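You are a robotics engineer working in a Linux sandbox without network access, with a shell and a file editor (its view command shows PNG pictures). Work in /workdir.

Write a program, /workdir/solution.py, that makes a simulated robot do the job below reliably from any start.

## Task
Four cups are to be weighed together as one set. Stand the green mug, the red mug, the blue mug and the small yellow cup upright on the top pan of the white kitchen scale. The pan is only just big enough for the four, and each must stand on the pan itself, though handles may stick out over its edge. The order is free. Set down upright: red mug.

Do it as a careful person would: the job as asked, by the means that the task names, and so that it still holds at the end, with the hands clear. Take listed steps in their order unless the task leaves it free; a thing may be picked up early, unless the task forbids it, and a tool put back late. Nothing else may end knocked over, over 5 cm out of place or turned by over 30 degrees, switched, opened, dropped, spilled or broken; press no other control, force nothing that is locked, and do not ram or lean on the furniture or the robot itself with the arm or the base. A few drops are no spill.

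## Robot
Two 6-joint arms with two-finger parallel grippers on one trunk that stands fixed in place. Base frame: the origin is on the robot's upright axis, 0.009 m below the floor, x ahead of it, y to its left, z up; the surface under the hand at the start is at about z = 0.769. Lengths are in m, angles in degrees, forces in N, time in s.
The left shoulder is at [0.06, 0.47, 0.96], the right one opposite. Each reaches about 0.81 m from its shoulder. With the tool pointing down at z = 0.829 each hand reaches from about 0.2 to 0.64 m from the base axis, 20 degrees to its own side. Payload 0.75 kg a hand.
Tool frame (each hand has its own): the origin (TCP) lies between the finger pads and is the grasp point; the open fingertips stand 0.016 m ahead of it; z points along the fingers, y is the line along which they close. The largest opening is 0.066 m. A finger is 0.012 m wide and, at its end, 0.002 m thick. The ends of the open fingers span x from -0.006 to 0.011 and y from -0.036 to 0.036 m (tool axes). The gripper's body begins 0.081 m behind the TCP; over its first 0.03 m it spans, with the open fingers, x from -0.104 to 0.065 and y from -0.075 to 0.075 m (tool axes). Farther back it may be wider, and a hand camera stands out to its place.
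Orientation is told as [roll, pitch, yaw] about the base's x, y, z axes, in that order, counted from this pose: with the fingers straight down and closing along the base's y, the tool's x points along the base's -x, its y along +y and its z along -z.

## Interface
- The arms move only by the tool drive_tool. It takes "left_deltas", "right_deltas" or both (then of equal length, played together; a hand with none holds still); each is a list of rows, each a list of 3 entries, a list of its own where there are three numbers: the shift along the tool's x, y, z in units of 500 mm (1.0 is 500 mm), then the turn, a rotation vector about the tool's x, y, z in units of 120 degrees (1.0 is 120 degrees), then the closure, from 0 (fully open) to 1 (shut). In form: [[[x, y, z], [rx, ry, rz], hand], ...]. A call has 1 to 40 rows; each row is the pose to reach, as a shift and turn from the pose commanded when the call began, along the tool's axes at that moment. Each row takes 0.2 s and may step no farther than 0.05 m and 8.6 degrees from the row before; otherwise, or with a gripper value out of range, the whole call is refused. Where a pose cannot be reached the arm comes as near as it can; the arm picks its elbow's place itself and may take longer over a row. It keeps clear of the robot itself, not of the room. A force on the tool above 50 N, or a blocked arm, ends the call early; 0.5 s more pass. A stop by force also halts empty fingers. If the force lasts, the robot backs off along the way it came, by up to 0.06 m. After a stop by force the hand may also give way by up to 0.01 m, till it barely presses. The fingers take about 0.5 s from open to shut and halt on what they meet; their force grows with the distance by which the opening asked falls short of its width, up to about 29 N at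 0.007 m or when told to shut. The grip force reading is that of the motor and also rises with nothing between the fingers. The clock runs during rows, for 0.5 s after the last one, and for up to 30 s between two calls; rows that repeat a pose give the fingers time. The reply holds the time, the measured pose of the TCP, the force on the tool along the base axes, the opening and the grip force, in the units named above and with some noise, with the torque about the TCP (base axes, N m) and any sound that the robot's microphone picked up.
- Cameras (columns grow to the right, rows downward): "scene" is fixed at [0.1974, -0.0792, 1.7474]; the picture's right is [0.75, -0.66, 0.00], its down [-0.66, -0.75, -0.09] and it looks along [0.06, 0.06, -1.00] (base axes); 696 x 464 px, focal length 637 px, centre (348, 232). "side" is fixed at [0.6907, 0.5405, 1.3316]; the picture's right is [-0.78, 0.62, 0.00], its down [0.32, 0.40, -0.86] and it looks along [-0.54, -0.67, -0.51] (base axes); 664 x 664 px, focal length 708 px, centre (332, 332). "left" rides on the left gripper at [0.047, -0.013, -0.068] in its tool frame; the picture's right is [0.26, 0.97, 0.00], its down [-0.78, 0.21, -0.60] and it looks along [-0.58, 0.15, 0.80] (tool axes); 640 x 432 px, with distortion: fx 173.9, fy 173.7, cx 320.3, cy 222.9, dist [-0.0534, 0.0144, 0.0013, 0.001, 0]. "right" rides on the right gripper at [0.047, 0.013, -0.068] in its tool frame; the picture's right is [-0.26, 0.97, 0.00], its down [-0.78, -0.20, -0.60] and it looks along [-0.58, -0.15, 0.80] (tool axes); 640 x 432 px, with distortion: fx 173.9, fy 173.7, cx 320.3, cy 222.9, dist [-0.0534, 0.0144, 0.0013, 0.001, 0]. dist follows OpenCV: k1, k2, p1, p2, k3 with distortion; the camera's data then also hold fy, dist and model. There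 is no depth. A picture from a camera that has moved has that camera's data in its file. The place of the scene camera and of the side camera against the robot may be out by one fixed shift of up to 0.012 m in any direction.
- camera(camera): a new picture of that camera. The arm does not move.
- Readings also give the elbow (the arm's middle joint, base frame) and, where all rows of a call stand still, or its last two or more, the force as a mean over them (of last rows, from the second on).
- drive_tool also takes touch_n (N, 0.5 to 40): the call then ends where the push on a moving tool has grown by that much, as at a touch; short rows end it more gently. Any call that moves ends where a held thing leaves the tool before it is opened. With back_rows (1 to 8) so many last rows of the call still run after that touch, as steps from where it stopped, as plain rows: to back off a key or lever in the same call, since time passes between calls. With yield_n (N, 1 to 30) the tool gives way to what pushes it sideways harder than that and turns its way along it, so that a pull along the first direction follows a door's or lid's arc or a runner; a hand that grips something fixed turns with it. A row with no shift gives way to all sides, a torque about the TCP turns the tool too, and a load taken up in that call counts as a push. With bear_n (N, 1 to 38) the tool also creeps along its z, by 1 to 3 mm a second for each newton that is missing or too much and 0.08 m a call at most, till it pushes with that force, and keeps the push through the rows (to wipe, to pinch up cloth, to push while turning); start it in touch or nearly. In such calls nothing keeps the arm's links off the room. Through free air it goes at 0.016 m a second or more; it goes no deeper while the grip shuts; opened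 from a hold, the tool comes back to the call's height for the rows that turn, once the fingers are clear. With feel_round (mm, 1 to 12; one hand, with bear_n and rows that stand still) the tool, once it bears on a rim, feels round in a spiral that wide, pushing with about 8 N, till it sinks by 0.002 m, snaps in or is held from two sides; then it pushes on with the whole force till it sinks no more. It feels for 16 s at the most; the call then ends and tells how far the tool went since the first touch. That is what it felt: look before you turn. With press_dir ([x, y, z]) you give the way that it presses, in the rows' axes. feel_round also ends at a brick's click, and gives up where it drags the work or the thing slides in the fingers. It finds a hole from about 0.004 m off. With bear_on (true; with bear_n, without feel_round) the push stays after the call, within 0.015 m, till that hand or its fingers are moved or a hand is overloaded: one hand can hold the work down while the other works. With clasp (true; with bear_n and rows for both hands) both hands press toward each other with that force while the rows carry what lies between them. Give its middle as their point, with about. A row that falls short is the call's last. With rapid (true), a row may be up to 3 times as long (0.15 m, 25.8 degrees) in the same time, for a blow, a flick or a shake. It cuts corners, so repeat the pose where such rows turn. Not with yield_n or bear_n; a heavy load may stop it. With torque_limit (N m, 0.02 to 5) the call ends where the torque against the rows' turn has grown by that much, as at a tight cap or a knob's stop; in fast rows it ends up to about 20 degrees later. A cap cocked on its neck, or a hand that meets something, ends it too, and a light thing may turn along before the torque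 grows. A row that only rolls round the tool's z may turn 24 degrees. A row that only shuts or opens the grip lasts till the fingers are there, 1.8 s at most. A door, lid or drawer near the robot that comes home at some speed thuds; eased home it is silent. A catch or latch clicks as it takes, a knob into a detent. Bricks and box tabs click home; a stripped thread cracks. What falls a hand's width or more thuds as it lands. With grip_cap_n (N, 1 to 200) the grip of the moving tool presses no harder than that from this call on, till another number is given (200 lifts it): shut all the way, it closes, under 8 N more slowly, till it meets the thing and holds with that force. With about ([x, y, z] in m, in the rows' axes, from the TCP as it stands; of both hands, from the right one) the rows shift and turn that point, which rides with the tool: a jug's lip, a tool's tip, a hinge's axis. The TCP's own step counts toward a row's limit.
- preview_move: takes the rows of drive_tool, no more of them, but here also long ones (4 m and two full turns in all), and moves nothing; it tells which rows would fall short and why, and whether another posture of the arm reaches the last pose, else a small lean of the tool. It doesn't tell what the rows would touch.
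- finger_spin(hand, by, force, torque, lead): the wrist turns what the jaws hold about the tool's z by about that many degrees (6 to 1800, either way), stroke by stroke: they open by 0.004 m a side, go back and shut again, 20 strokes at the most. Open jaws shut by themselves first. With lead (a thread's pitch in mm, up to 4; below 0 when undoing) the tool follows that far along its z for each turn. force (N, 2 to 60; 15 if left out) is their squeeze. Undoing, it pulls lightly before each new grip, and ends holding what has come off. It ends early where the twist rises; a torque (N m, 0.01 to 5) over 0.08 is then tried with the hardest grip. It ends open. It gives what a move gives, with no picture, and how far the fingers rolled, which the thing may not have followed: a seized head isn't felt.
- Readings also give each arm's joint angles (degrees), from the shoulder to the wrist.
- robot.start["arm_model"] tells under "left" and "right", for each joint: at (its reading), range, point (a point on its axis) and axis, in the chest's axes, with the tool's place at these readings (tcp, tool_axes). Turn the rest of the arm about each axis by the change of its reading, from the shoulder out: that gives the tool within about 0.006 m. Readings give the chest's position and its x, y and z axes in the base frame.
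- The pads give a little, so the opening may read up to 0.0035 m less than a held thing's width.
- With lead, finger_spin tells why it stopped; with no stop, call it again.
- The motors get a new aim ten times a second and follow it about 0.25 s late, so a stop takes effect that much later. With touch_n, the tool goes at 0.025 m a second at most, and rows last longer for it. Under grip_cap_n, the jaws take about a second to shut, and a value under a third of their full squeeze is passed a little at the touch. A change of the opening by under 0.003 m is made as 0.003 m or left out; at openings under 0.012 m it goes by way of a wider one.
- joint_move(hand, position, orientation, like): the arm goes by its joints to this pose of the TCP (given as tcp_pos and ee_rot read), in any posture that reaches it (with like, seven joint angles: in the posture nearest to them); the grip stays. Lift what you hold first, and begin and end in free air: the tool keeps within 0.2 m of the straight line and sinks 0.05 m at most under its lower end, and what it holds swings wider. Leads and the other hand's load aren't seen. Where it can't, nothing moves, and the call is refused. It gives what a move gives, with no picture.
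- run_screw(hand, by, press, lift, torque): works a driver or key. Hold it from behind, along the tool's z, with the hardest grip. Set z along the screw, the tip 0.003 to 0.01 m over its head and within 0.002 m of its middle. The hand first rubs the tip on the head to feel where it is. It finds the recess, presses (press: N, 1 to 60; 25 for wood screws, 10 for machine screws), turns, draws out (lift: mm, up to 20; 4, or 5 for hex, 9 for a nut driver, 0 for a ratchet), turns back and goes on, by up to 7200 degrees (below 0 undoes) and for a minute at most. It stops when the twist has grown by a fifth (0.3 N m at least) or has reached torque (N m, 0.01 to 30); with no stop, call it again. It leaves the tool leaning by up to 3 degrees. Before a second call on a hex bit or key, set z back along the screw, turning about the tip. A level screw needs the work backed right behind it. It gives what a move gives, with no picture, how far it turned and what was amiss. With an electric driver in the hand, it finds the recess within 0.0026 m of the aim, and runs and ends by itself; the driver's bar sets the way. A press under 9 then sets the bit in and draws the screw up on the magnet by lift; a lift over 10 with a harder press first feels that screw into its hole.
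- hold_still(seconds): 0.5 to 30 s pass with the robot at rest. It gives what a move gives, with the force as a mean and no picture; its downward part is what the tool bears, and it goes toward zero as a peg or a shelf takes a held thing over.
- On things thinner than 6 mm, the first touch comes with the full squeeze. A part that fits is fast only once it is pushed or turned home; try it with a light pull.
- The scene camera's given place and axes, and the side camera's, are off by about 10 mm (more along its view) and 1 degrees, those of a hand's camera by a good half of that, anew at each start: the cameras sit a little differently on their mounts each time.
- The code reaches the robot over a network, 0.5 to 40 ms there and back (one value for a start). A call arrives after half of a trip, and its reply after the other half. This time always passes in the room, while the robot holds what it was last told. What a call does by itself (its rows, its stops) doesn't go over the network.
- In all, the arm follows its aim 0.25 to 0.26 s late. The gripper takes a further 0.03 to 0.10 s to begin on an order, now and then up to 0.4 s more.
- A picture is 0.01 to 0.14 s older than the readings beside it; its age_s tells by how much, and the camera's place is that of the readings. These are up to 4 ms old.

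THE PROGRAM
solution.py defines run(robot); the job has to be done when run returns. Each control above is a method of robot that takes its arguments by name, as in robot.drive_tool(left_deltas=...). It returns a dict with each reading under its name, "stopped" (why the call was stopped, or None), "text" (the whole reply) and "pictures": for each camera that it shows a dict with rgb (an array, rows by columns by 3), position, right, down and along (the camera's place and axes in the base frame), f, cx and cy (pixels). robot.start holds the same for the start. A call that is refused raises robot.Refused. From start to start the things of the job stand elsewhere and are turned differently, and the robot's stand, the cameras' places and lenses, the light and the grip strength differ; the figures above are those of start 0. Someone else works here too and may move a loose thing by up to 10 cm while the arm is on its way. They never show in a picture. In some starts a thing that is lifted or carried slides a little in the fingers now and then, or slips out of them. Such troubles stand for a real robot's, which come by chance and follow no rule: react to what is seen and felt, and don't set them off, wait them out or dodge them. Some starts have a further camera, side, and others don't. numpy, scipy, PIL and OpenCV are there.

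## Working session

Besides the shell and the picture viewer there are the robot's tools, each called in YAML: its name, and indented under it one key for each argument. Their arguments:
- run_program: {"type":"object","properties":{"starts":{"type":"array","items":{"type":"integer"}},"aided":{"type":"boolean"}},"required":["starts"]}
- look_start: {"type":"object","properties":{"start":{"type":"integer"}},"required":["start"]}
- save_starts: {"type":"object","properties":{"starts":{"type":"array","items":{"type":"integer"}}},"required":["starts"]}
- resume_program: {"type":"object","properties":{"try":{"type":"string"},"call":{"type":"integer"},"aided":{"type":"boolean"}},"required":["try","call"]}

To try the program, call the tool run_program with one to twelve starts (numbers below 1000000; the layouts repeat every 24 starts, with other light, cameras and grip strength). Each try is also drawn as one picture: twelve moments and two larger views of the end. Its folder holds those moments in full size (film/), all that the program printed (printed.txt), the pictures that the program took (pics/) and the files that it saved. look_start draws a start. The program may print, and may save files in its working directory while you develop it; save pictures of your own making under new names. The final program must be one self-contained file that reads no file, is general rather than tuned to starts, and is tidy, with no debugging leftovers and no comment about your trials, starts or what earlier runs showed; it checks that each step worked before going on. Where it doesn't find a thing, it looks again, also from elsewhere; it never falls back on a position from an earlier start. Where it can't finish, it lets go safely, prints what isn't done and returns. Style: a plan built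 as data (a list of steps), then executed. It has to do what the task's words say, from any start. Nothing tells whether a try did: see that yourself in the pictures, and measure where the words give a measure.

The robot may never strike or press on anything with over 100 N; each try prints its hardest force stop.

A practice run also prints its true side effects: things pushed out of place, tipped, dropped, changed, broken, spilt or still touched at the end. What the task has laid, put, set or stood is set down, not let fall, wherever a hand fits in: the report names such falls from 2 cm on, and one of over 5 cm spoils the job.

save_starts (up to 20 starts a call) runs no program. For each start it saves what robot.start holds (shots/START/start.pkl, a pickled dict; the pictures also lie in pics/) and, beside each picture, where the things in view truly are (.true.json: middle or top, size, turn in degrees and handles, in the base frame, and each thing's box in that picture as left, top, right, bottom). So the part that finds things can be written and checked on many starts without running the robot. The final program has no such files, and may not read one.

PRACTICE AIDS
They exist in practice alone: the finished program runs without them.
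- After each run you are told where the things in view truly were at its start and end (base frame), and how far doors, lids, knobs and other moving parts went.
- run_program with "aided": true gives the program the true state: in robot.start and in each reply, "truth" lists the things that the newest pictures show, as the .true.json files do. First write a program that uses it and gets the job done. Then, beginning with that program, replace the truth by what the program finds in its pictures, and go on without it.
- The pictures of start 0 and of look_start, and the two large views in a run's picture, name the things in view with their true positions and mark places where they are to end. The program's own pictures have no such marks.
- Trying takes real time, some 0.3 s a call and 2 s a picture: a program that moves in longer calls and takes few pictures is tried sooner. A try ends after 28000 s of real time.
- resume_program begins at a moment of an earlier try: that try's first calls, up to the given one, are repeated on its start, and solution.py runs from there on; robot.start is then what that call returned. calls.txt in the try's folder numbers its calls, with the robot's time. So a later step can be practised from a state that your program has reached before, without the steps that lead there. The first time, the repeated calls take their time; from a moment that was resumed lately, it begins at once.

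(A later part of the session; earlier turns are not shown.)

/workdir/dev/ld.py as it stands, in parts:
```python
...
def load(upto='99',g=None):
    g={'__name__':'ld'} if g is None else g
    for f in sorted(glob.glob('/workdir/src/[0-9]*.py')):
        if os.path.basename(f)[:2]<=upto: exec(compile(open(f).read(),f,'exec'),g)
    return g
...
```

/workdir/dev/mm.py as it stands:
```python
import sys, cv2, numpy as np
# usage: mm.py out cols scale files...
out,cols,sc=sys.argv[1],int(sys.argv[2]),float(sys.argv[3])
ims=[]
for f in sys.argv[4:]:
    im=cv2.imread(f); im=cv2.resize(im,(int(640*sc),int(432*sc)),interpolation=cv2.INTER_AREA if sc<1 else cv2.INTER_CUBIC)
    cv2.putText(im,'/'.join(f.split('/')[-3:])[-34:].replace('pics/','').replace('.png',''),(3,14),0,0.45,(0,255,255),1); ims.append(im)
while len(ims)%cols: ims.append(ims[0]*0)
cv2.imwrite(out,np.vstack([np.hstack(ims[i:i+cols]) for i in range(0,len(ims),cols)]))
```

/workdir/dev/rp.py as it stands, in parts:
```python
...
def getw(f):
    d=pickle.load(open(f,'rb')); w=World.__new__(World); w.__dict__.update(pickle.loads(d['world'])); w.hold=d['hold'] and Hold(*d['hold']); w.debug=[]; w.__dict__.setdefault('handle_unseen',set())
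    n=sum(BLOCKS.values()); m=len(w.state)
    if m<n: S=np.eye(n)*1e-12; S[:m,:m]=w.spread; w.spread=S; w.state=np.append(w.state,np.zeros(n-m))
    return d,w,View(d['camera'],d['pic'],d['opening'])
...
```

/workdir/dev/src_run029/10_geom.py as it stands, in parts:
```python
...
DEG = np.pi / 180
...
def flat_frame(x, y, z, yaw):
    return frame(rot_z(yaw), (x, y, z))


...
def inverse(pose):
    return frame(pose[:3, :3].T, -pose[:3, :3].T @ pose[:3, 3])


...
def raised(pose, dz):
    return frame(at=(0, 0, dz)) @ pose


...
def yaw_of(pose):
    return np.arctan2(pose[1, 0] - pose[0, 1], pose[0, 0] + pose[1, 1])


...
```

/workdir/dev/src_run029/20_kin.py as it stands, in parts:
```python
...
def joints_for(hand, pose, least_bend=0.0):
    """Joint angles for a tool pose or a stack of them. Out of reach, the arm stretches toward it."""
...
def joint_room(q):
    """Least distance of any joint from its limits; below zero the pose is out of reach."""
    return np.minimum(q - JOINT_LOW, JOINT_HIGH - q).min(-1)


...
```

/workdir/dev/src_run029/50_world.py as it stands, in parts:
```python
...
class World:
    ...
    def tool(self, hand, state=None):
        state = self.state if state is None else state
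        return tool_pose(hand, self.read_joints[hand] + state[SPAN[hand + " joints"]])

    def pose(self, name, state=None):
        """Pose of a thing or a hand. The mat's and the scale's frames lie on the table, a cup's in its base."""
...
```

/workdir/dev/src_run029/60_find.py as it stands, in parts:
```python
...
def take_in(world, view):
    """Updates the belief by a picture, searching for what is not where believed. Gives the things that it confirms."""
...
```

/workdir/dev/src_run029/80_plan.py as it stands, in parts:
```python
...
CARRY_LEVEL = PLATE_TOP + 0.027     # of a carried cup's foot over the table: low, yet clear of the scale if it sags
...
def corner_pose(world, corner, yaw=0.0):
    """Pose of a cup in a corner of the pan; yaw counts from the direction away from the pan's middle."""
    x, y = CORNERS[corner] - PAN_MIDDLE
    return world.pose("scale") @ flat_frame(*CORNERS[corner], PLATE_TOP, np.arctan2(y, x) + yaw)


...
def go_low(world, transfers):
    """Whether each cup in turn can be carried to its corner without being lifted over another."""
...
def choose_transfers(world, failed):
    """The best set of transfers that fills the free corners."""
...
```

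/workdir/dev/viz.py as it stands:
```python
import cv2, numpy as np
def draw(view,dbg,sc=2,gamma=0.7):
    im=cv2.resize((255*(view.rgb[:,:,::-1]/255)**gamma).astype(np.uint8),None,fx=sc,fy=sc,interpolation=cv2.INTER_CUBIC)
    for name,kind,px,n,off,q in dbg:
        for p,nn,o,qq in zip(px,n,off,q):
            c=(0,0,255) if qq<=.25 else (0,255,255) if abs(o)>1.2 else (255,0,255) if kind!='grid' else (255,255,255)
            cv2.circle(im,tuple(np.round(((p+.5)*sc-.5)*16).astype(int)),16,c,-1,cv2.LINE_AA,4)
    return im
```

View /workdir/runs/029_start117/film.png

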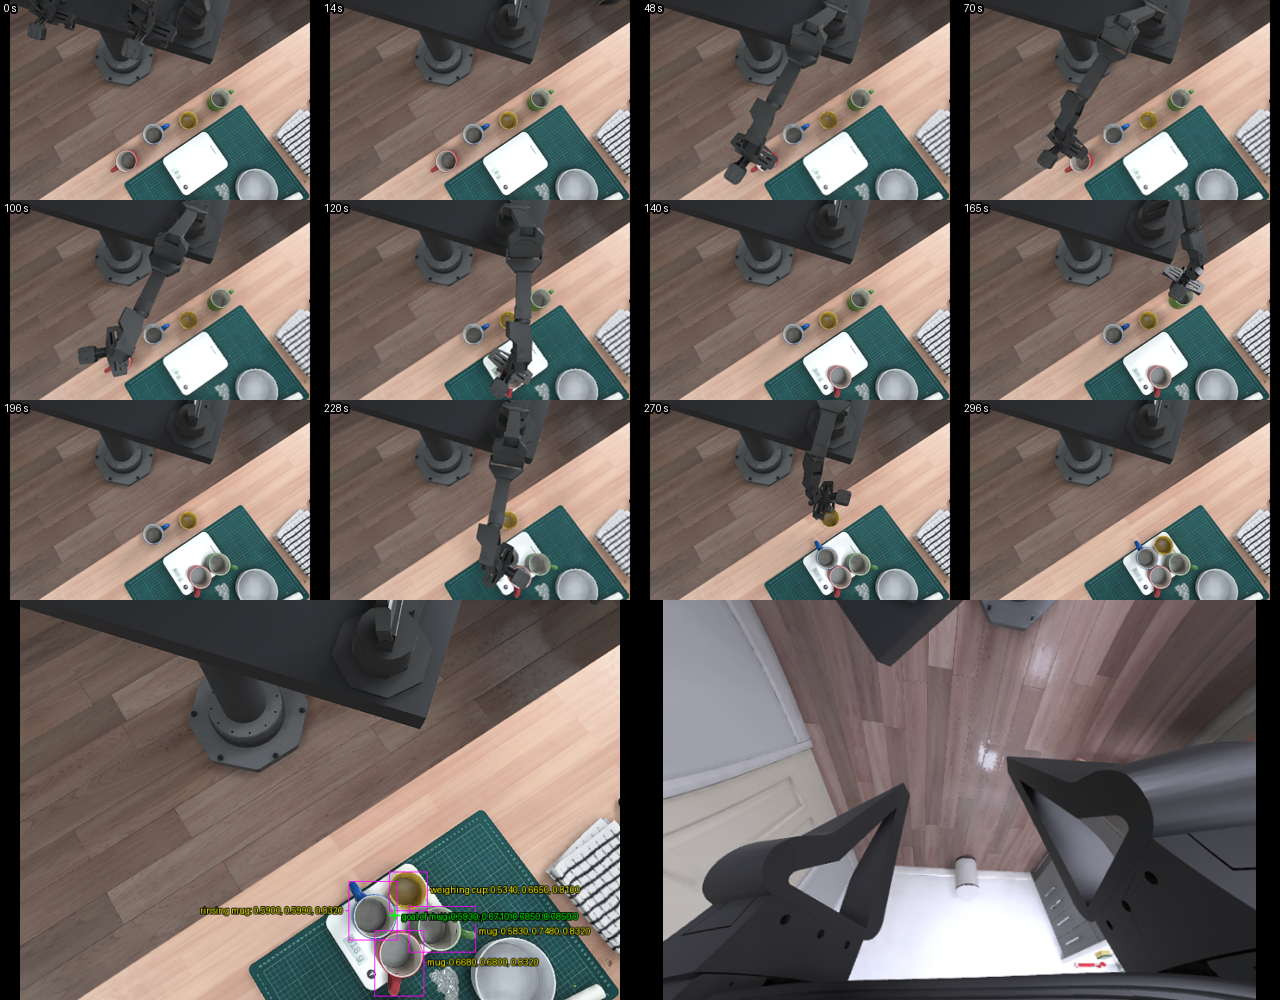

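```bash
cd /workdir && ls runs/029_start117 | grep -v '^v[0-9]'; grep -n -B6 -A16 TROUBLE runs/029_start117/trace.txt | grep -v "  mv " | cut -c1-200; grep -n -B6 -A16 TROUBLE runs/029_start115/trace.txt | grep -v "  mv " | cut -c1-200
```

```text
calls.txt
film
film.png
pics
printed.txt
solution.py
trace.txt
25-  v9 l [m70:0.5 r122:0.9] miss= dT=[ 0.1  0.1 -0.4]
26-  v10 l [m112:0.4 r95:1.0] miss= dT=[-0.1 -0.2  0. ] held=[-0.8 -2.7 -0.1  0.5  0.1  0.8] tilt=0.3 sc=[-157.5 -239.4  -20.7]
27-lift red 1 left 1.0
29-  v11 l [m210:0.5 r125:1.0 s56:1.0] miss= dT=[-0.  -0.2 -0.6] held=[ 5.2 -5.  33.3  9.2  5.8 -9.6] tilt=13.4 sc=[-180.  -241.9  -11.2]
30:TROUBLE the red cup has slid in the fingers
31-put_aside
32-  v12 l [m227:0.5 r125:1.0 s56:1.0] miss= dT=[ 0.   0.1 -0.1] held=[ 5.2 -5.1 33.3  9.3  5.8 -9.7] tilt=13.5 sc=[-180.3 -241.8  -11.3]
34-  v13 l [m264:0.6 r125:1.0 s43:1.0] miss= dT=[-0.4 -0.1  0.9] held=[ 5.4 -4.5 33.2  7.1  5.5 -8.6] tilt=1.8 sc=[-164.5 -256.4  -18.9]
36-  v14 l [m245:0.5 r125:1.0 s39:1.0] miss= dT=[-0.   0.  -0.1] held=[ 5.5 -4.4 33.3  7.1  5.6 -8.6] tilt=2.0 sc=[-165.4 -258.   -18.8]
37-release red 1 left 1.0
38-  v15 l [m240:0.6 r129:1.0 s36:1.0] miss= dT=[-0.4 -0.4 -0.6]
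40-  v16 l [m291:0.5 r145:1.0 s57:1.0] miss= dT=[-0.1  0.1  1.7]
41-clear_hands
43-survey
44-  v17 s [b139:0.9 g165:0.9 m225:0.9 r159:1.0 s250:1.0 y90:1.0] miss=
45-approach red 1 left 1.0
49-  v19 r [g138:0.9 m62:1.0 y43:1.0] miss= dT=[-0.1 -0.1 -0.3]
50-  v20 r [g105:1.0 m60:0.9 y43:1.0] miss= dT=[-0.  -0.   0.1] held=[-0.2  1.4  0.3  0.3 -0.1  0.3] tilt=0.2 sc=[-155.7  200.9  -20.7]
51-lift green 0 right 0.0
53-  v21 r [g128:0.9 m82:1.0 y46:1.0] miss= dT=[-0.5  0.1 -1. ] held=[ -4.3   8.   35.3 -13.7   5.7  23.7] tilt=20.1 sc=[-176.9  171.7   -9.2]
54:TROUBLE the green cup has slid in the fingers
55-put_aside
56-  v22 r [g129:0.9 m82:1.0 y45:0.9] miss= dT=[ 0.3 -0.1  0.7] held=[ -1.5   7.9  34.2 -15.6   4.5  17. ] tilt=19.8 sc=[-176.3  174.4   -8.6]
58-  v23 r [g108:1.0 m90:1.0 y49:0.9] miss= dT=[1.2 0.1 0.5] held=[ -3.7   6.1  35.6 -13.9   4.9  19.8] tilt=0.5 sc=[-167.3  184.2  -20.1]
60-  v24 r [g107:1.0 m91:1.0 y49:0.9] miss= dT=[ 0.  -0.1 -0.2] held=[ -3.9   5.9  36.3 -14.1   4.7  19.9] tilt=0.5 sc=[-167.4  185.   -20.4]
61-release green 0 right 0.0
62-  v25 r [g124:1.0 m90:1.0 y49:1.0] miss= dT=[ 0.1 -0.  -0.1]
64-  v26 r [g147:1.0 m98:1.0 y51:1.0] miss= dT=[ 0.3 -0.1  0. ]
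65-clear_hands
67-survey
68-  v27 s [b154:1.0 g162:1.0 m484:0.9 r153:0.8 s221:1.0 y90:1.0] miss=
69-approach green 0 right 0.0
```

run_program:
  starts: [124,125,126,127,128,129,130,131,132,133,134,135]
  aided: false

```text
start 124: the program ran to its end; ended at 239 s after 123 calls; force stops 0; side effects: none; picture: runs/030_start124/film.png
truly, at the start (base frame, m): weighing cup middle [0.283, 0.016, 0.787], turned -89.0 degrees; kitchen scale pan top [0.439, -0.032, 0.783], turned 1.0 degrees; rinsing mug middle [0.286, -0.142, 0.809], turned -89.0 degrees; mug middle [0.263, -0.334, 0.809], turned -88.0 degrees; mug middle [0.262, 0.163, 0.809], turned -87.0 degrees; kitchen scale middle [0.439, -0.05, 0.774], turned 1.0 degrees; kitchen scale tare button middle [0.496, -0.135, 0.784], slid to -0.0 (shut 0.0, open 0.002); cutting mat middle [0.574, -0.037, 0.763], turned -89.0 degrees; plastic lump middle [0.599, -0.018, 0.77]; white bowl middle [0.64, 0.089, 0.795], turned -89.0 degrees; green bowl middle [0.617, -0.166, 0.795], turned -89.0 degrees; ceramic tile middle [0.598, -0.437, 0.765], turned -84.0 degrees; ball-ended modelling tool middle [0.674, -0.285, 0.769], turned 19.0 degrees
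truly, at the end (base frame, m): weighing cup middle [0.398, 0.009, 0.808], turned -88.0 degrees; kitchen scale pan top [0.439, -0.032, 0.783], turned 1.0 degrees; rinsing mug middle [0.386, -0.088, 0.83], turned -134.0 degrees; mug middle [0.494, -0.085, 0.83], turned -47.0 degrees; mug middle [0.493, 0.02, 0.83], turned 32.0 degrees; probe thermometer middle [0.528, -0.668, 0.77], turned -89.0 degrees; spoon middle [0.574, 0.608, 0.771], turned -8.0 degrees
truly, parts that move: kitchen scale tare button slides from 0 (shut) to 2 (open) mm: -0 at the start, -0 to -0 on the way, -0 at the end; thermometer button slides from 0 (shut) to 2 (open) mm: -0 at the start, -0 to -0 on the way, -0 at the end; heat gun switch slides from 0 (shut) to 10 (open) mm: 0 at the start, 0 to 0 on the way, 0 at the end
All four cups stand on the pan.

start 125: the program ran to its end; ended at 275 s after 138 calls; force stops 0; side effects: none; picture: runs/030_start125/film.png
truly, at the start (base frame, m): weighing cup middle [0.241, -0.047, 0.777], turned -97.0 degrees; kitchen scale pan top [0.389, -0.116, 0.773], turned -7.0 degrees; rinsing mug middle [0.223, -0.204, 0.799], turned -97.0 degrees; mug middle [0.226, -0.356, 0.799], turned -98.0 degrees; mug middle [0.26, 0.12, 0.799], turned 83.0 degrees; kitchen scale middle [0.387, -0.134, 0.764], turned -7.0 degrees; kitchen scale tare button middle [0.432, -0.226, 0.774], slid to -0.0 (shut 0.0, open 0.002); green bowl middle [0.548, -0.273, 0.785], turned -97.0 degrees; cutting mat middle [0.523, -0.14, 0.753], turned -97.0 degrees; plastic lump middle [0.55, -0.124, 0.76]; ball-ended modelling tool middle [0.588, -0.399, 0.759], turned 12.0 degrees; ceramic tile middle [0.492, -0.539, 0.755], turned -92.0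 degrees; white bowl middle [0.606, -0.023, 0.785], turned -97.0 degrees; wooden modelling stick middle [0.667, -0.287, 0.759], turned -73.0 degrees; thermometer button middle [0.401, -0.673, 0.768], slid to -0.0 (shut 0.0, open 0.002); probe thermometer middle [0.392, -0.758, 0.76], turned -97.0 degrees
truly, at the end (base frame, m): weighing cup middle [0.351, -0.073, 0.798], turned -59.0 degrees; kitchen scale pan top [0.389, -0.116, 0.773], turned -7.0 degrees; rinsing mug middle [0.338, -0.17, 0.82], turned -111.0 degrees; mug middle [0.44, -0.174, 0.82], turned -42.0 degrees; mug middle [0.449, -0.069, 0.82], turned 39.0 degrees; thermometer button middle [0.401, -0.673, 0.768], slid to -0.0 (shut 0.0, open 0.002); probe thermometer middle [0.392, -0.758, 0.76], turned -97.0 degrees; heat gun middle [0.461, -0.809, 0.781], turned 83.0 degrees; ceramic tile middle [0.492, -0.539, 0.755], turned -92.0 degrees
truly, parts that move: kitchen scale tare button slides from 0 (shut) to 2 (open) mm: -0 at the start, -0 to -0 on the way, -0 at the end; thermometer button slides from 0 (shut) to 2 (open) mm: -0 at the start, -0 to -0 on the way, -0 at the end; heat gun switch slides from 0 (shut) to 10 (open) mm: 0 at the start, 0 to 0 on the way, 0 at the end
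Planning anew: the right arm stopped: stopped in row 8 (right hand): the held thing left the tool; the commanded pose is now the measured one
All four cups stand on the pan.

start 126: the program ran to its end; ended at 266 s after 131 calls; force stops 0; side effects: none; picture: runs/030_start126/film.png
truly, at the start (base frame, m): weighing cup middle [0.311, -0.085, 0.79], turned -89.0 degrees; kitchen scale pan top [0.475, -0.088, 0.785], turned 2.0 degrees; rinsing mug middle [0.323, -0.198, 0.812], turned -88.0 degrees; mug middle [0.328, -0.348, 0.812], turned -88.0 degrees; mug middle [0.313, 0.127, 0.812], turned 92.0 degrees; kitchen scale tare button middle [0.533, -0.19, 0.786], slid to -0.0 (shut 0.0, open 0.002); kitchen scale middle [0.476, -0.106, 0.776], turned 2.0 degrees; green bowl middle [0.654, -0.22, 0.798], turned -88.0 degrees; ceramic tile middle [0.638, -0.491, 0.768], turned -83.0 degrees; ball-ended modelling tool middle [0.712, -0.339, 0.772], turned 20.0 degrees; cutting mat middle [0.61, -0.092, 0.766], turned -88.0 degrees; plastic lump middle [0.635, -0.072, 0.772]; white bowl middle [0.676, 0.036, 0.798], turned -88.0 degrees; probe thermometer middle [0.57, -0.723, 0.772], turned -88.0 degrees
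truly, at the end (base frame, m): weighing cup middle [0.435, -0.049, 0.811], turned -72.0 degrees; kitchen scale pan top [0.475, -0.088, 0.785], turned 2.0 degrees; rinsing mug middle [0.423, -0.143, 0.833], turned -131.0 degrees; mug middle [0.532, -0.141, 0.833], turned -42.0 degrees; mug middle [0.527, -0.032, 0.833], turned 48.0 degrees; probe thermometer middle [0.57, -0.723, 0.772], turned -88.0 degrees
truly, parts that move: kitchen scale tare button slides from 0 (shut) to 2 (open) mm: -0 at the start, -0 to -0 on the way, -0 at the end; thermometer button slides from 0 (shut) to 2 (open) mm: -0 at the start, -0 to -0 on the way, -0 at the end
Planning anew: the right hand does not see the red cup
All four cups stand on the pan.

start 127: the program ran to its end; ended at 243 s after 120 calls; force stops 0; side effects: none; picture: runs/030_start127/film.png
truly, at the start (base frame, m): weighing cup middle [0.401, 0.576, 0.785], turned -40.0 degrees; kitchen scale pan top [0.54, 0.662, 0.78], turned 50.0 degrees; rinsing mug middle [0.522, 0.475, 0.807], turned -40.0 degrees; mug middle [0.638, 0.38, 0.807], turned -40.0 degrees; mug middle [0.259, 0.656, 0.807], turned -40.0 degrees
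truly, at the end (base frame, m): weighing cup middle [0.533, 0.721, 0.806], turned -48.0 degrees; kitchen scale pan top [0.54, 0.662, 0.78], turned 50.0 degrees; rinsing mug middle [0.547, 0.585, 0.828], turned -89.0 degrees; mug middle [0.618, 0.67, 0.828], turned 5.0 degrees; mug middle [0.467, 0.646, 0.828], turned -148.0 degrees
truly, parts that move: kitchen scale tare button slides from 0 (shut) to 2 (open) mm: -0 at the start, -0 to -0 on the way, -0 at the end; thermometer button slides from 0 (shut) to 2 (open) mm: -0 at the start, -0 to -0 on the way, -0 at the end
All four cups stand on the pan.

start 128: the program ran to its end; ended at 336 s after 165 calls; force stops 0; side effects: none; picture: runs/030_start128/film.png
truly, at the start (base frame, m): weighing cup middle [0.29, 0.135, 0.794], turned 1.0 degrees; kitchen scale pan top [0.458, 0.032, 0.789], turned 1.0 degrees; rinsing mug middle [0.304, -0.076, 0.816], turned -89.0 degrees; mug middle [0.306, -0.226, 0.816], turned -89.0 degrees; mug middle [0.3, 0.25, 0.816], turned 91.0 degrees; kitchen scale tare button middle [0.514, -0.071, 0.791], slid to -0.0 (shut 0.0, open 0.002); kitchen scale middle [0.458, 0.014, 0.78], turned 1.0 degrees; green bowl middle [0.635, -0.104, 0.802], turned -89.0 degrees; cutting mat middle [0.593, 0.026, 0.77], turned -89.0 degrees; plastic lump middle [0.618, 0.045, 0.777]; ball-ended modelling tool middle [0.691, -0.223, 0.776], turned 19.0 degrees; ceramic tile middle [0.613, -0.374, 0.772], turned -84.0 degrees; wooden modelling stick middle [0.754, -0.102, 0.775], turned -65.0 degrees; white bowl middle [0.661, 0.152, 0.802], turned -89.0 degrees
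truly, at the end (base frame, m): weighing cup middle [0.501, -0.007, 0.815], turned -27.0 degrees; kitchen scale pan top [0.458, 0.032, 0.789], turned 1.0 degrees; rinsing mug middle [0.402, 0.08, 0.837], turned 151.0 degrees; mug middle [0.418, -0.028, 0.837], turned -88.0 degrees; mug middle [0.51, 0.088, 0.837], turned 48.0 degrees; thermometer button middle [0.54, -0.519, 0.785], slid to -0.0 (shut 0.0, open 0.002); probe thermometer middle [0.542, -0.605, 0.776], turned -89.0 degrees; heat gun middle [0.617, -0.646, 0.798], turned 91.0 degrees
truly, parts that move: kitchen scale tare button slides from 0 (shut) to 2 (open) mm: -0 at the start, -0 to -0 on the way, -0 at the end; thermometer button slides from 0 (shut) to 2 (open) mm: -0 at the start, -0 to -0 on the way, -0 at the end; heat gun switch slides from 0 (shut) to 10 (open) mm: 0 at the start, 0 to 0 on the way, 0 at the end
Planning anew: the left arm cannot take the blue cup to its place
Planning anew: the right hand does not see the red cup
All four cups stand on the pan.

start 129: the program ran to its end; ended at 328 s after 171 calls; force stops 0; side effects: none; picture: runs/030_start129/film.png
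truly, at the start (base frame, m): weighing cup middle [0.334, -0.113, 0.785], turned -85.0 degrees; kitchen scale pan top [0.493, -0.151, 0.781], turned 5.0 degrees; rinsing mug middle [0.347, -0.289, 0.807], turned -83.0 degrees; mug middle [0.362, -0.42, 0.807], turned -85.0 degrees; mug middle [0.319, 0.054, 0.807], turned 95.0 degrees; kitchen scale middle [0.495, -0.168, 0.772], turned 5.0 degrees; kitchen scale tare button middle [0.557, -0.249, 0.782], slid to -0.0 (shut 0.0, open 0.002); cutting mat middle [0.628, -0.146, 0.761], turned -85.0 degrees; plastic lump middle [0.652, -0.125, 0.768]; white bowl middle [0.686, -0.015, 0.793], turned -85.0 degrees; green bowl middle [0.68, -0.272, 0.793], turned -85.0 degrees
truly, at the end (base frame, m): weighing cup middle [0.449, -0.113, 0.806], turned -109.0 degrees; kitchen scale pan top [0.493, -0.151, 0.781], turned 5.0 degrees; rinsing mug middle [0.449, -0.212, 0.828], turned -112.0 degrees; mug middle [0.553, -0.198, 0.828], turned -37.0 degrees; mug middle [0.542, -0.092, 0.828], turned 48.0 degrees
truly, parts that move: kitchen scale tare button slides from 0 (shut) to 2 (open) mm: -0 at the start, -0 to -0 on the way, -0 at the end
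Planning anew: the red cup has slid in the fingers
Planning anew: the red cup has slid in the fingers
All four cups stand on the pan.

start 130: the program ran to its end; ended at 271 s after 142 calls; force stops 0; side effects: none; picture: runs/030_start130/film.png
truly, at the start (base frame, m): weighing cup middle [0.33, 0.081, 0.794], turned 5.0 degrees; kitchen scale pan top [0.517, 0.031, 0.79], turned 5.0 degrees; rinsing mug middle [0.372, -0.088, 0.816], turned -85.0 degrees; mug middle [0.379, -0.213, 0.816], turned -174.0 degrees; mug middle [0.343, 0.237, 0.816], turned 95.0 degrees; kitchen scale middle [0.519, 0.013, 0.781], turned 5.0 degrees; kitchen scale tare button middle [0.581, -0.068, 0.791], slid to -0.0 (shut 0.0, open 0.002); cutting mat middle [0.652, 0.035, 0.77], turned -85.0 degrees; plastic lump middle [0.676, 0.056, 0.777]; white bowl middle [0.71, 0.166, 0.802], turned -85.0 degrees; checked tea towel middle [0.668, 0.462, 0.78], its own corners [[0.547, 0.535, 0.772], [0.545, 0.525, 0.778], [0.54, 0.518, 0.783], [0.557, 0.539, 0.786]], 26% lying open; green bowl middle [0.704, -0.091, 0.802], turned -85.0 degrees
truly, at the end (base frame, m): weighing cup middle [0.564, -0.007, 0.815], turned -3.0 degrees; kitchen scale pan top [0.517, 0.031, 0.79], turned 5.0 degrees; rinsing mug middle [0.454, 0.072, 0.837], turned 171.0 degrees; mug middle [0.472, -0.03, 0.837], turned -115.0 degrees; mug middle [0.561, 0.093, 0.837], turned 65.0 degrees
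truly, parts that move: kitchen scale tare button slides from 0 (shut) to 2 (open) mm: -0 at the start, -0 to -0 on the way, -0 at the end; thermometer button slides from 0 (shut) to 2 (open) mm: -0 at the start, -0 to -0 on the way, -0 at the end
Planning anew: the blue cup does not stand as it did
All four cups stand on the pan.

start 131: the program ran to its end; ended at 361 s after 186 calls; force stops 0; side effects: none; picture: runs/030_start131/film.png
truly, at the start (base frame, m): weighing cup middle [0.348, 0.09, 0.792], turned -172.0 degrees; kitchen scale pan top [0.511, 0.037, 0.788], turned 7.0 degrees; rinsing mug middle [0.358, -0.056, 0.815], turned 97.0 degrees; mug middle [0.388, -0.235, 0.815], turned -83.0 degrees; mug middle [0.331, 0.237, 0.815], turned 97.0 degrees; kitchen scale middle [0.513, 0.02, 0.779], turned 7.0 degrees; kitchen scale tare button middle [0.578, -0.059, 0.789], slid to -0.0 (shut 0.0, open 0.002); cutting mat middle [0.646, 0.046, 0.769], turned -83.0 degrees; plastic lump middle [0.669, 0.067, 0.775]; white bowl middle [0.7, 0.178, 0.8], turned -83.0 degrees
truly, at the end (base frame, m): weighing cup middle [0.557, 0.002, 0.813], turned -162.0 degrees; kitchen scale pan top [0.511, 0.037, 0.788], turned 7.0 degrees; rinsing mug middle [0.553, 0.099, 0.836], turned 67.0 degrees; mug middle [0.473, -0.024, 0.836], turned -98.0 degrees; mug middle [0.458, 0.089, 0.836], turned 112.0 degrees
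truly, parts that move: kitchen scale tare button slides from 0 (shut) to 2 (open) mm: -0 at the start, -0 to -0 on the way, -0 at the end; thermometer button slides from 0 (shut) to 2 (open) mm: -0 at the start, -0 to -0 on the way, -0 at the end
Planning anew: the place for the red cup is not free
All four cups stand on the pan.

start 132: the program ran to its end; ended at 267 s after 135 calls; force stops 0; side effects: none; picture: runs/030_start132/film.png
truly, at the start (base frame, m): weighing cup middle [0.297, 0.11, 0.791], turned 176.0 degrees; kitchen scale pan top [0.451, 0.017, 0.787], turned -3.0 degrees; rinsing mug middle [0.29, -0.08, 0.813], turned -93.0 degrees; mug middle [0.282, -0.23, 0.813], turned -93.0 degrees; mug middle [0.303, 0.246, 0.813], turned -3.0 degrees; kitchen scale middle [0.45, -0.001, 0.778], turned -3.0 degrees; kitchen scale tare button middle [0.5, -0.09, 0.788], slid to -0.0 (shut 0.0, open 0.002); green bowl middle [0.618, -0.13, 0.799], turned -93.0 degrees; cutting mat middle [0.585, 0.002, 0.767], turned -93.0 degrees; plastic lump middle [0.612, 0.02, 0.774]; white bowl middle [0.661, 0.123, 0.799], turned -93.0 degrees; ball-ended modelling tool middle [0.666, -0.253, 0.773], turned 15.0 degrees
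truly, at the end (base frame, m): weighing cup middle [0.413, 0.06, 0.812], turned -173.0 degrees; kitchen scale pan top [0.451, 0.017, 0.787], turned -3.0 degrees; rinsing mug middle [0.397, -0.037, 0.834], turned -127.0 degrees; mug middle [0.503, -0.04, 0.834], turned -48.0 degrees; mug middle [0.509, 0.068, 0.834], turned 39.0 degrees; thermometer button middle [0.496, -0.538, 0.782], slid to -0.0 (shut 0.0, open 0.002); probe thermometer middle [0.492, -0.624, 0.774], turned -93.0 degrees; heat gun middle [0.564, -0.67, 0.795], turned 87.0 degrees
truly, parts that move: kitchen scale tare button slides from 0 (shut) to 2 (open) mm: -0 at the start, -0 to -0 on the way, -0 at the end; heat gun switch slides from 0 (shut) to 10 (open) mm: 0 at the start, 0 to 0 on the way, 0 at the end; thermometer button slides from 0 (shut) to 2 (open) mm: -0 at the start, -0 to -0 on the way, -0 at the end
Planning anew: the red cup does not stand as it did
All four cups stand on the pan.

start 133: the program ran to its end; ended at 258 s after 132 calls; force stops 0; side effects: none; picture: runs/030_start133/film.png
truly, at the start (base frame, m): weighing cup middle [0.365, 0.069, 0.792], turned 173.0 degrees; kitchen scale pan top [0.5, 0.012, 0.788], turned -5.0 degrees; rinsing mug middle [0.336, -0.079, 0.814], turned -95.0 degrees; mug middle [0.322, -0.229, 0.814], turned -95.0 degrees; mug middle [0.367, 0.245, 0.814], turned 85.0 degrees; kitchen scale middle [0.499, -0.006, 0.779], turned -5.0 degrees; kitchen scale tare button middle [0.545, -0.097, 0.789], slid to -0.0 (shut 0.0, open 0.002); green bowl middle [0.662, -0.142, 0.8], turned -95.0 degrees; cutting mat middle [0.634, -0.009, 0.768], turned -95.0 degrees; plastic lump middle [0.661, 0.008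, 0.775]
truly, at the end (base frame, m): weighing cup middle [0.547, 0.049, 0.813], turned -176.0 degrees; kitchen scale pan top [0.5, 0.012, 0.788], turned -5.0 degrees; rinsing mug middle [0.546, -0.051, 0.835], turned -66.0 degrees; mug middle [0.452, -0.044, 0.835], turned -97.0 degrees; mug middle [0.456, 0.073, 0.835], turned 112.0 degrees; thermometer button middle [0.524, -0.545, 0.783], slid to -0.0 (shut 0.0, open 0.002); probe thermometer middle [0.516, -0.63, 0.775], turned -95.0 degrees; heat gun switch middle [0.588, -0.667, 0.829], slid to 0.0 (shut 0.0, open 0.01); heat gun middle [0.586, -0.679, 0.796], turned 85.0 degrees
truly, parts that move: kitchen scale tare button slides from 0 (shut) to 2 (open) mm: -0 at the start, -0 to -0 on the way, -0 at the end; thermometer button slides from 0 (shut) to 2 (open) mm: -0 at the start, -0 to -0 on the way, -0 at the end; heat gun switch slides from 0 (shut) to 10 (open) mm: 0 at the start, 0 to 0 on the way, 0 at the end
Planning anew: the red cup does not stand as it did
All four cups stand on the pan.

start 134: the program ran to its end; ended at 226 s after 125 calls; force stops 0; side effects: none; picture: runs/030_start134/film.png
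truly, at the start (base frame, m): weighing cup middle [0.289, 0.02, 0.786], turned -179.0 degrees; kitchen scale pan top [0.433, -0.049, 0.782], turned 0.0 degrees; rinsing mug middle [0.278, -0.156, 0.808], turned -90.0 degrees; mug middle [0.279, -0.306, 0.808], turned -90.0 degrees; mug middle [0.278, 0.17, 0.808], turned 90.0 degrees; kitchen scale middle [0.433, -0.067, 0.773], turned 0.0 degrees; kitchen scale tare button middle [0.488, -0.153, 0.783], slid to -0.0 (shut 0.0, open 0.002); green bowl middle [0.609, -0.187, 0.794], turned -90.0 degrees; cutting mat middle [0.568, -0.057, 0.762], turned -90.0 degrees; plastic lump middle [0.594, -0.038, 0.769]
truly, at the end (base frame, m): weighing cup middle [0.392, -0.008, 0.807], turned 137.0 degrees; kitchen scale pan top [0.433, -0.049, 0.782], turned 0.0 degrees; rinsing mug middle [0.378, -0.102, 0.829], turned -136.0 degrees; mug middle [0.486, -0.104, 0.829], turned -46.0 degrees; mug middle [0.482, 0.009, 0.829], turned 60.0 degrees; thermometer button middle [0.51, -0.601, 0.777], slid to -0.0 (shut 0.0, open 0.002); probe thermometer middle [0.51, -0.687, 0.769], turned -90.0 degrees; heat gun middle [0.585, -0.729, 0.79], turned 90.0 degrees
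truly, parts that move: kitchen scale tare button slides from 0 (shut) to 2 (open) mm: -0 at the start, -0 to -0 on the way, -0 at the end; thermometer button slides from 0 (shut) to 2 (open) mm: -0 at the start, -0 to -0 on the way, -0 at the end; heat gun switch slides from 0 (shut) to 10 (open) mm: 0 at the start, 0 to 0 on the way, 0 at the end
All four cups stand on the pan.

start 135: the program ran to its end; ended at 247 s after 124 calls; force stops 0; side effects: none; picture: runs/030_start135/film.png
truly, at the start (base frame, m): weighing cup middle [0.355, 0.105, 0.792], turned -94.0 degrees; kitchen scale pan top [0.507, 0.043, 0.788], turned -4.0 degrees; rinsing mug middle [0.345, -0.052, 0.814], turned -94.0 degrees; mug middle [0.334, -0.202, 0.814], turned -94.0 degrees; mug middle [0.361, 0.239, 0.814], turned -3.0 degrees; kitchen scale middle [0.505, 0.025, 0.779], turned -4.0 degrees; kitchen scale tare button middle [0.554, -0.065, 0.789], slid to -0.0 (shut 0.0, open 0.002)
truly, at the end (base frame, m): weighing cup middle [0.547, -0.002, 0.813], turned -83.0 degrees; kitchen scale pan top [0.507, 0.042, 0.788], turned -3.0 degrees; rinsing mug middle [0.455, 0.097, 0.835], turned 141.0 degrees; mug middle [0.459, -0.013, 0.835], turned -106.0 degrees; mug middle [0.563, 0.094, 0.835], turned 42.0 degrees; probe thermometer middle [0.538, -0.599, 0.775], turned -94.0 degrees; thermometer button middle [0.544, -0.513, 0.783], slid to -0.0 (shut 0.0, open 0.002); heat gun middle [0.61, -0.646, 0.796], turned 86.0 degrees
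truly, parts that move: kitchen scale tare button slides from 0 (shut) to 2 (open) mm: -0 at the start, -0 to -0 on the way, -0 at the end; thermometer button slides from 0 (shut) to 2 (open) mm: -0 at the start, -0 to -0 on the way, -0 at the end; heat gun switch slides from 0 (shut) to 10 (open) mm: 0 at the start, 0 to 0 on the way, 0 at the end
All four cups stand on the pan.
```

```bash
cd /workdir && for s in 125 128 131; do echo "== $s"; grep -v "  mv " runs/030_start$s/trace.txt | grep -m1 -B7 -A12 TROUBLE  | sed 's/dT=\[[^]]*\]//' | cut -c1-170; done; grep "^approach\|TROUBLE" runs/030_start131/trace.txt
```

```text
== 125
  v17 r [g113:1.0 m40:1.0 y21:0.9] miss= 
  v18 r [g147:0.9 m37:1.0 y21:0.9] miss= 
grip green 0 right 0.8
  v19 r [g137:0.9 m26:0.9 y17:1.0] miss= 
  v20 r [g95:0.9 m25:1.0 y16:1.0] miss=  held=[-0.3  1.4 -0.1 -0.   0.3 -1. ] tilt=0.4 sc=[-155.9  200.5  -20.5]
lift green 0 right 0.8
  REPLY stopped in row 8 (right hand): the held thing left the tool; the commanded pose is now the measured one [('stopped in row 8 (right hand)', 'the held thing left th
TROUBLE the right arm stopped: stopped in row 8 (right hand): the held thing left the tool; the commanded pose is now the measured one
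put_aside
clear_hands
survey
  v21 s [b157:1.0 g160:0.8 m163:0.8 r150:0.8 s227:1.0 y90:1.0] miss=
approach green 0 right 0.8
  v22 r [g113:0.9 m47:1.0 y31:1.0] miss= 
  v23 r [g146:0.8 m41:1.0 y31:1.0] miss= 
grip green 0 right 0.8
  v24 r [g134:0.9 m25:0.8 y28:1.0] miss= 
  v25 r [g135:0.9 m29:0.9 y28:0.9] miss= 
  v26 r [g93:0.9 m29:0.8 y30:1.0] miss=  held=[-0.1  0.8 -0.1  0.6 -0.1  0.6] tilt=0.5 sc=[-160.3  176.7  -20.4]
lift green 0 right 0.8
== 128
grip blue 1 left 0.2
  v19 l [b138:0.9 m34:0.9 s34:1.0] miss= 
  v20 l [b92:1.0 m34:0.9 s41:1.0] miss=  held=[-0.3 -0.7  0.  -1.6 -0.5  3.5] tilt=2.6 sc=[-153.7  -92.4  -19.5]
lift blue 1 left 0.2
  v21 l [b92:1.0 m77:1.0 s50:1.0] miss=  held=[-0.2 -0.8  0.1 -1.7 -0.6  3.5] tilt=0.5 sc=[-152.5  -92.    25.1]
carry blue 1 left 0.2
  v22 s [b143:0.5 g166:0.9 m400:0.9 r148:1.0 s182:0.7 y110:0.9] miss= held=[-0.2 -0.8  0.1 -1.7 -0.6  3.5] tilt=0.5 sc=[-152.5  -92.    25.2]
TROUBLE the left arm cannot take the blue cup to its place
put_aside
  v23 l [b92:1.0 m60:1.0 s50:1.0] miss=  held=[-0.2 -0.8  0.1 -1.7 -0.6  3.5] tilt=0.5 sc=[-152.5  -92.    25.4]
  v24 l [b92:0.9 m35:1.0 s40:1.0] miss=  held=[-0.2 -1.  -0.1 -1.8 -0.5  3.5] tilt=0.7 sc=[-150.5  -89.9  -15.2]
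  v25 l [b92:0.9 m45:1.0 s37:1.0] miss=  held=[-0.3 -0.9 -0.1 -1.8 -0.6  3.6] tilt=0.7 sc=[-148.9  -90.5  -20.1]
release blue 1 left 0.2
  v26 l [b97:1.0 m37:1.0 s37:1.0] miss= 
  v27 l [b112:0.8 m174:1.0 r14:1.0 s73:1.0] miss= 
clear_hands
survey
  v28 s [b145:0.9 g165:1.0 m400:1.0 r148:1.0 s193:1.0 y110:1.0] miss=
approach yellow 1 right 0.0
  v29 r [b108:0.9 g162:0.9 m161:0.9 r157:1.0 R80:0.7 s154:1.0] miss= 
== 131
grip red 3 right 0.3
  v34 r [b146:0.7 m92:0.9 r119:0.9 s75:1.0 y30:1.0] miss= 
  v35 r [m73:0.9 r81:1.0] miss=  held=[-0.4  1.8  0.   0.3  0.3 -0.9] tilt=0.5 sc=[-157.6 -237.8  -20.9]
lift red 3 right 0.3
  v36 r [m47:1.0 r83:1.0] miss=  held=[ 0.1  1.8 -0.  -0.9 -0.6 -0.3] tilt=1.5 sc=[-160.3 -238.7   22.8]
carry red 3 right 0.3
  v37 s [b141:0.5 g163:0.8 m156:0.8 r162:0.6 s222:1.0 y90:1.0] miss= held=[ 0.1  1.8 -0.  -0.9 -0.6 -0.3] tilt=1.5 sc=[-160.2 -238.6   22.9]
TROUBLE the place for the red cup is not free
put_aside
  v38 r [m47:1.0 r83:1.0] miss=  held=[ 0.1  1.7 -0.1 -1.  -0.6 -0.2] tilt=1.7 sc=[-160.2 -238.5   22.9]
  v39 r [m66:0.9 r83:1.0] miss=  held=[ 0.1  2.  -0.3 -1.2 -0.5 -0.1] tilt=0.4 sc=[-161.6 -237.7  -14.4]
  v40 r [m73:0.9 r83:1.0] miss=  held=[ 0.1  2.1 -0.3 -1.  -0.5 -0.1] tilt=0.4 sc=[-161.3 -235.   -20. ]
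release red 3 right 0.3
  v41 r [b71:0.9 m73:0.9 r112:0.8 s9:1.0] miss= 
  v42 r [b69:0.8 m122:1.0 r109:1.0 s31:1.0] miss= 
clear_hands
survey
  v43 s [b140:0.5 g163:0.8 m156:0.8 r161:1.0 s224:1.0 y90:1.0] miss=
approach yellow 1 right 0.3
  v44 r [b167:0.9 m258:0.8 s109:1.0 y90:1.0] miss= 
approach yellow 1 right 0.4
approach blue 0 left 1.0
approach red 3 right 0.3
TROUBLE the place for the red cup is not free
approach yellow 1 right 0.3
approach red 3 right 0.7
approach green 2 left 0.8
```

```bash
cd /workdir && export OMP_NUM_THREADS=1 && python3 dev/mm.py /tmp/a.png 3 0.42 runs/030_start131/v001.jpg runs/030_start131/v016.jpg runs/030_start131/v031.jpg runs/030_start131/v037.jpg runs/030_start131/v043.jpg runs/030_start128/v022.jpg; grep " s \[" runs/030_start131/trace.txt | cut -c1-90 | head -8;  grep "^approach\|TROUBLE" runs/030_start128/trace.txt
```

```text
  v1 s [b137:1.0 g162:0.8 m156:0.8 r162:1.0 s250:1.0 y90:1.0] miss=
  v8 s [b137:1.0 g162:0.8 m155:0.8 r162:1.0 s250:1.0 y90:0.8] miss= held=[ 0.1 -2.5 -0.8 -
  v15 s [b137:1.0 g162:0.8 m156:0.8 r163:0.9 s250:1.0 y90:0.9] miss=
  v22 s [b137:0.9 g162:0.8 m156:0.8 r163:1.0 s250:1.0 y90:0.9] miss= held=[ 0.2 -1.7  0.1 
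  v31 s [b141:0.5 g163:0.8 m156:0.8 r162:1.0 s222:1.0 y90:1.0] miss=
  v37 s [b141:0.5 g163:0.8 m156:0.8 r162:0.6 s222:1.0 y90:1.0] miss= held=[ 0.1  1.8 -0.  
  v43 s [b140:0.5 g163:0.8 m156:0.8 r161:1.0 s224:1.0 y90:1.0] miss=
  v49 s [b141:0.5 g163:0.8 m156:0.8 r161:0.5 s221:0.8 y90:0.7] miss= held=[-0.5 -1.6 -0.9 
approach green 0 left 0.1
approach blue 1 left 0.2
TROUBLE the left arm cannot take the blue cup to its place
approach yellow 1 right 0.0
approach blue 2 left 1.0
approach red 3 right 0.9
TROUBLE the right hand does not see the red cup
approach red 3 right 0.9
```

View /tmp/a.png

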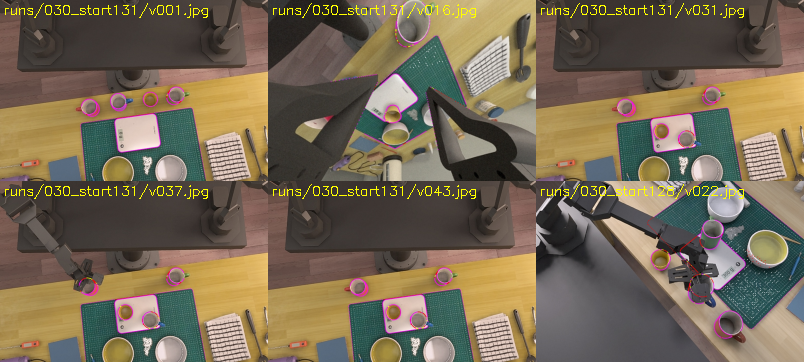

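```bash
cd /workdir && export OMP_NUM_THREADS=1 && cat dev/ld.py && python3 - <<'E'
import sys; sys.path.insert(0,'dev')
import rp
from rp import *
load('80',rp.__dict__); from rp import *
d,w,v=getw('runs/030_start128/v022.pkl')
h=w.hold.hand; g=inverse(w.pose('blue'))@w.tool(h)
print('read',w.read_joints[h]/DEG,'true',joints_for(h,w.tool(h))/DEG,'room',joint_room(joints_for(h,w.tool(h)))/DEG)
p=w.pose('blue'); lv=flat_frame(*p[:2,3],w['table'][0]+CARRY_LEVEL,yaw_of(p)); print(joints_for(h,lv@g)/DEG)
d,w0,v=getw('runs/030_start128/v001.pkl'); take_in(w0,v); T=choose_transfers(w0,[]); print([(t.cup,t.corner,t.hand,round(t.yaw/DEG),round(t.cost,1)) for t in T], go_low(w0,T))
t=T[1]; print(joints_for(h,t.source@t.grasp)/DEG, joints_for(h,corner_pose(w0,t.corner,t.yaw)@t.grasp)/DEG)
print(joints_for(h,raised(corner_pose(w,t.corner,t.yaw),.027)@g)/DEG, joints_for(h,corner_pose(w,t.corner,t.yaw)@g)/DEG)
print(w0['scale'][:2]*1e3,w['scale'][:2]*1e3)
E
```

```text
import glob, pickle, json, os, sys, time
def load(upto='99',g=None):
    g={'__name__':'ld'} if g is None else g
    for f in sorted(glob.glob('/workdir/src/[0-9]*.py')):
        if os.path.basename(f)[:2]<=upto: exec(compile(open(f).read(),f,'exec'),g)
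    return g
def truth(s):
    th={}
    for f in glob.glob(f'/workdir/shots/{s}/pics/*.true.json'):
        for t in json.load(open(f))['things']: th[(t['name'],tuple(t.get('centre',t.get('top'))))]=t
    return list(th.values())
def layout(tr):
    """true places from a truth list (red/green told apart by side of the scale, at the start)"""
    import numpy as np
    out={}
    for t in tr:
        n=t['name']
        if n=='kitchen scale pan':
            a=np.radians(t['yaw']); out['scale']=np.array([t['top'][0]+0.018*np.sin(a),t['top'][1]-0.018*np.cos(a),a]); out['table']=t['top'][2]-0.021
    for t in tr:
        n=t['name']
        if n=='kitchen scale': out['scale']=np.array([*t['centre'][:2],np.radians(t['yaw'])])
    sc=out['scale']; c,s=np.cos(sc[2]),np.sin(sc[2])
    out['mat']=np.array([sc[0]+.135*c-.01*s,sc[1]+.135*s+.01*c,sc[2]])
    for t in tr:
        n=t['name']
        if n=='weighing cup': out['yellow']=np.array([*t['centre'][:2],0.])
        if 'mug' in n:
            a=np.radians(t['yaw']); p=np.array(t['centre'][:2])-0.018*np.array([np.cos(a),np.sin(a)])
            k='blue' if n!='mug' else 'green' if (p-sc[:2])@[-s,c]>0 else 'red'
            out[k]=np.array([*p,a])
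    return out
read [-64.2  42.3  58.3  -9.6  74.4  61.4] true [-61.   41.3  60.7 -13.5  73.3  62.7] room 24.697029854931912
[-60.7  41.2  60.6 -14.   73.5  63.1]
[('green', 0, 'left', 0, np.float64(0.1)), ('blue', 1, 'left', 0, np.float64(0.2)), ('yellow', 2, 'left', 225, np.float64(0.0)), ('red', 3, 'right', 45, np.float64(0.9))] True
[-61.1  38.4  76.1 -15.1  58.5  66.8] [-45.9  52.8  44.8  -7.9  69.6  32.5]
[-45.9  66.8  11.3  -8.6  90.4  26.7] [-45.9  63.7  22.6  -8.7  82.2  27.9]
[464.1  41.6] [471.3  26. ]
```

```bash
cd /workdir && awk 'length($0)>120 {print FILENAME": "$0}' src/*.py; head -5 src/10_geom.py
```

```text
src/30_shapes.py:         lip_shows &= ((lip.points - glaze.points) * lip.outward).sum(1) > 0.011 * np.linalg.norm(lip.points - eye, axis=1)
src/50_world.py: FIT_ROUNDS = ((1, 6, False), (0.6, 6, False), (0.3, 5, False), (0.1, 4, False), (0, 3, False), (0, 3, True), (0, 3, True))
src/50_world.py:           **{hand + part: 6 for hand in HANDS for part in (" joints", " mount")}, **{name + " lean": 3 for name in CUPS}}
src/50_world.py:             along, outward = (np.einsum("nij,nj->ni", lens, v @ pose[:3, :3].T) for v in (contour.along, contour.outward))
src/50_world.py:                 weight = (quality > FAINT_EDGE) * quality / (1 + (miss / (tolerance * reach + 0.2 + 0.2 * slack)) ** 2) ** 2
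src/60_find.py:         scores += np.max([plan.drop(outline - gap * normal, outline + 0.0028 * normal) for gap in (0.001, 0.003)], 0) / 20
src/60_find.py:         level = view.sample(view.maps["dark"], view.pixels(apply(inverse(world.eye(view)) @ world.pose("scale"), points)))
src/60_find.py:     steps = np.random.default_rng(0).standard_normal((count, len(variances))) @ (axes * np.sqrt(np.abs(variances))) @ axes.T
src/70_arm.py:             angles = np.array([np.arctan2(rot[2, 1], rot[2, 2]), -np.arcsin(rot[2, 0]), np.arctan2(rot[1, 0], rot[0, 0])])
src/80_plan.py: CORNERS = [PAN_MIDDLE + (MUG.top_radius + CUP_GAP / 2) * np.array(signs) for signs in ((1, 1), (1, -1), (-1, 1), (-1, -1))]
src/80_plan.py:     """Tool pose in a cup's frame that pinches the wall under the rim. Leaning pads bed a little askew on a mug's curve."""
src/80_plan.py:     alike = sum(np.linalg.norm((tools - transfer.source @ transfer.grasp)[:, :3, :3], axis=(1, 2)) < 1 for transfer in failed)
src/80_plan.py:         sets += [[options[cup][corner] for cup, corner in zip(order, corners)] for order in itertools.permutations(cups)]
src/90_job.py:         """Where to set the held cup down: where it is or close by, as upright as the hand gets it, else at its source."""
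src/90_job.py:         """Sets down a cup that is still held after trouble. One that dangles is not lifted, but rocked onto its foot."""
import itertools
from dataclasses import dataclass, replace

import cv2
import numpy as np
```

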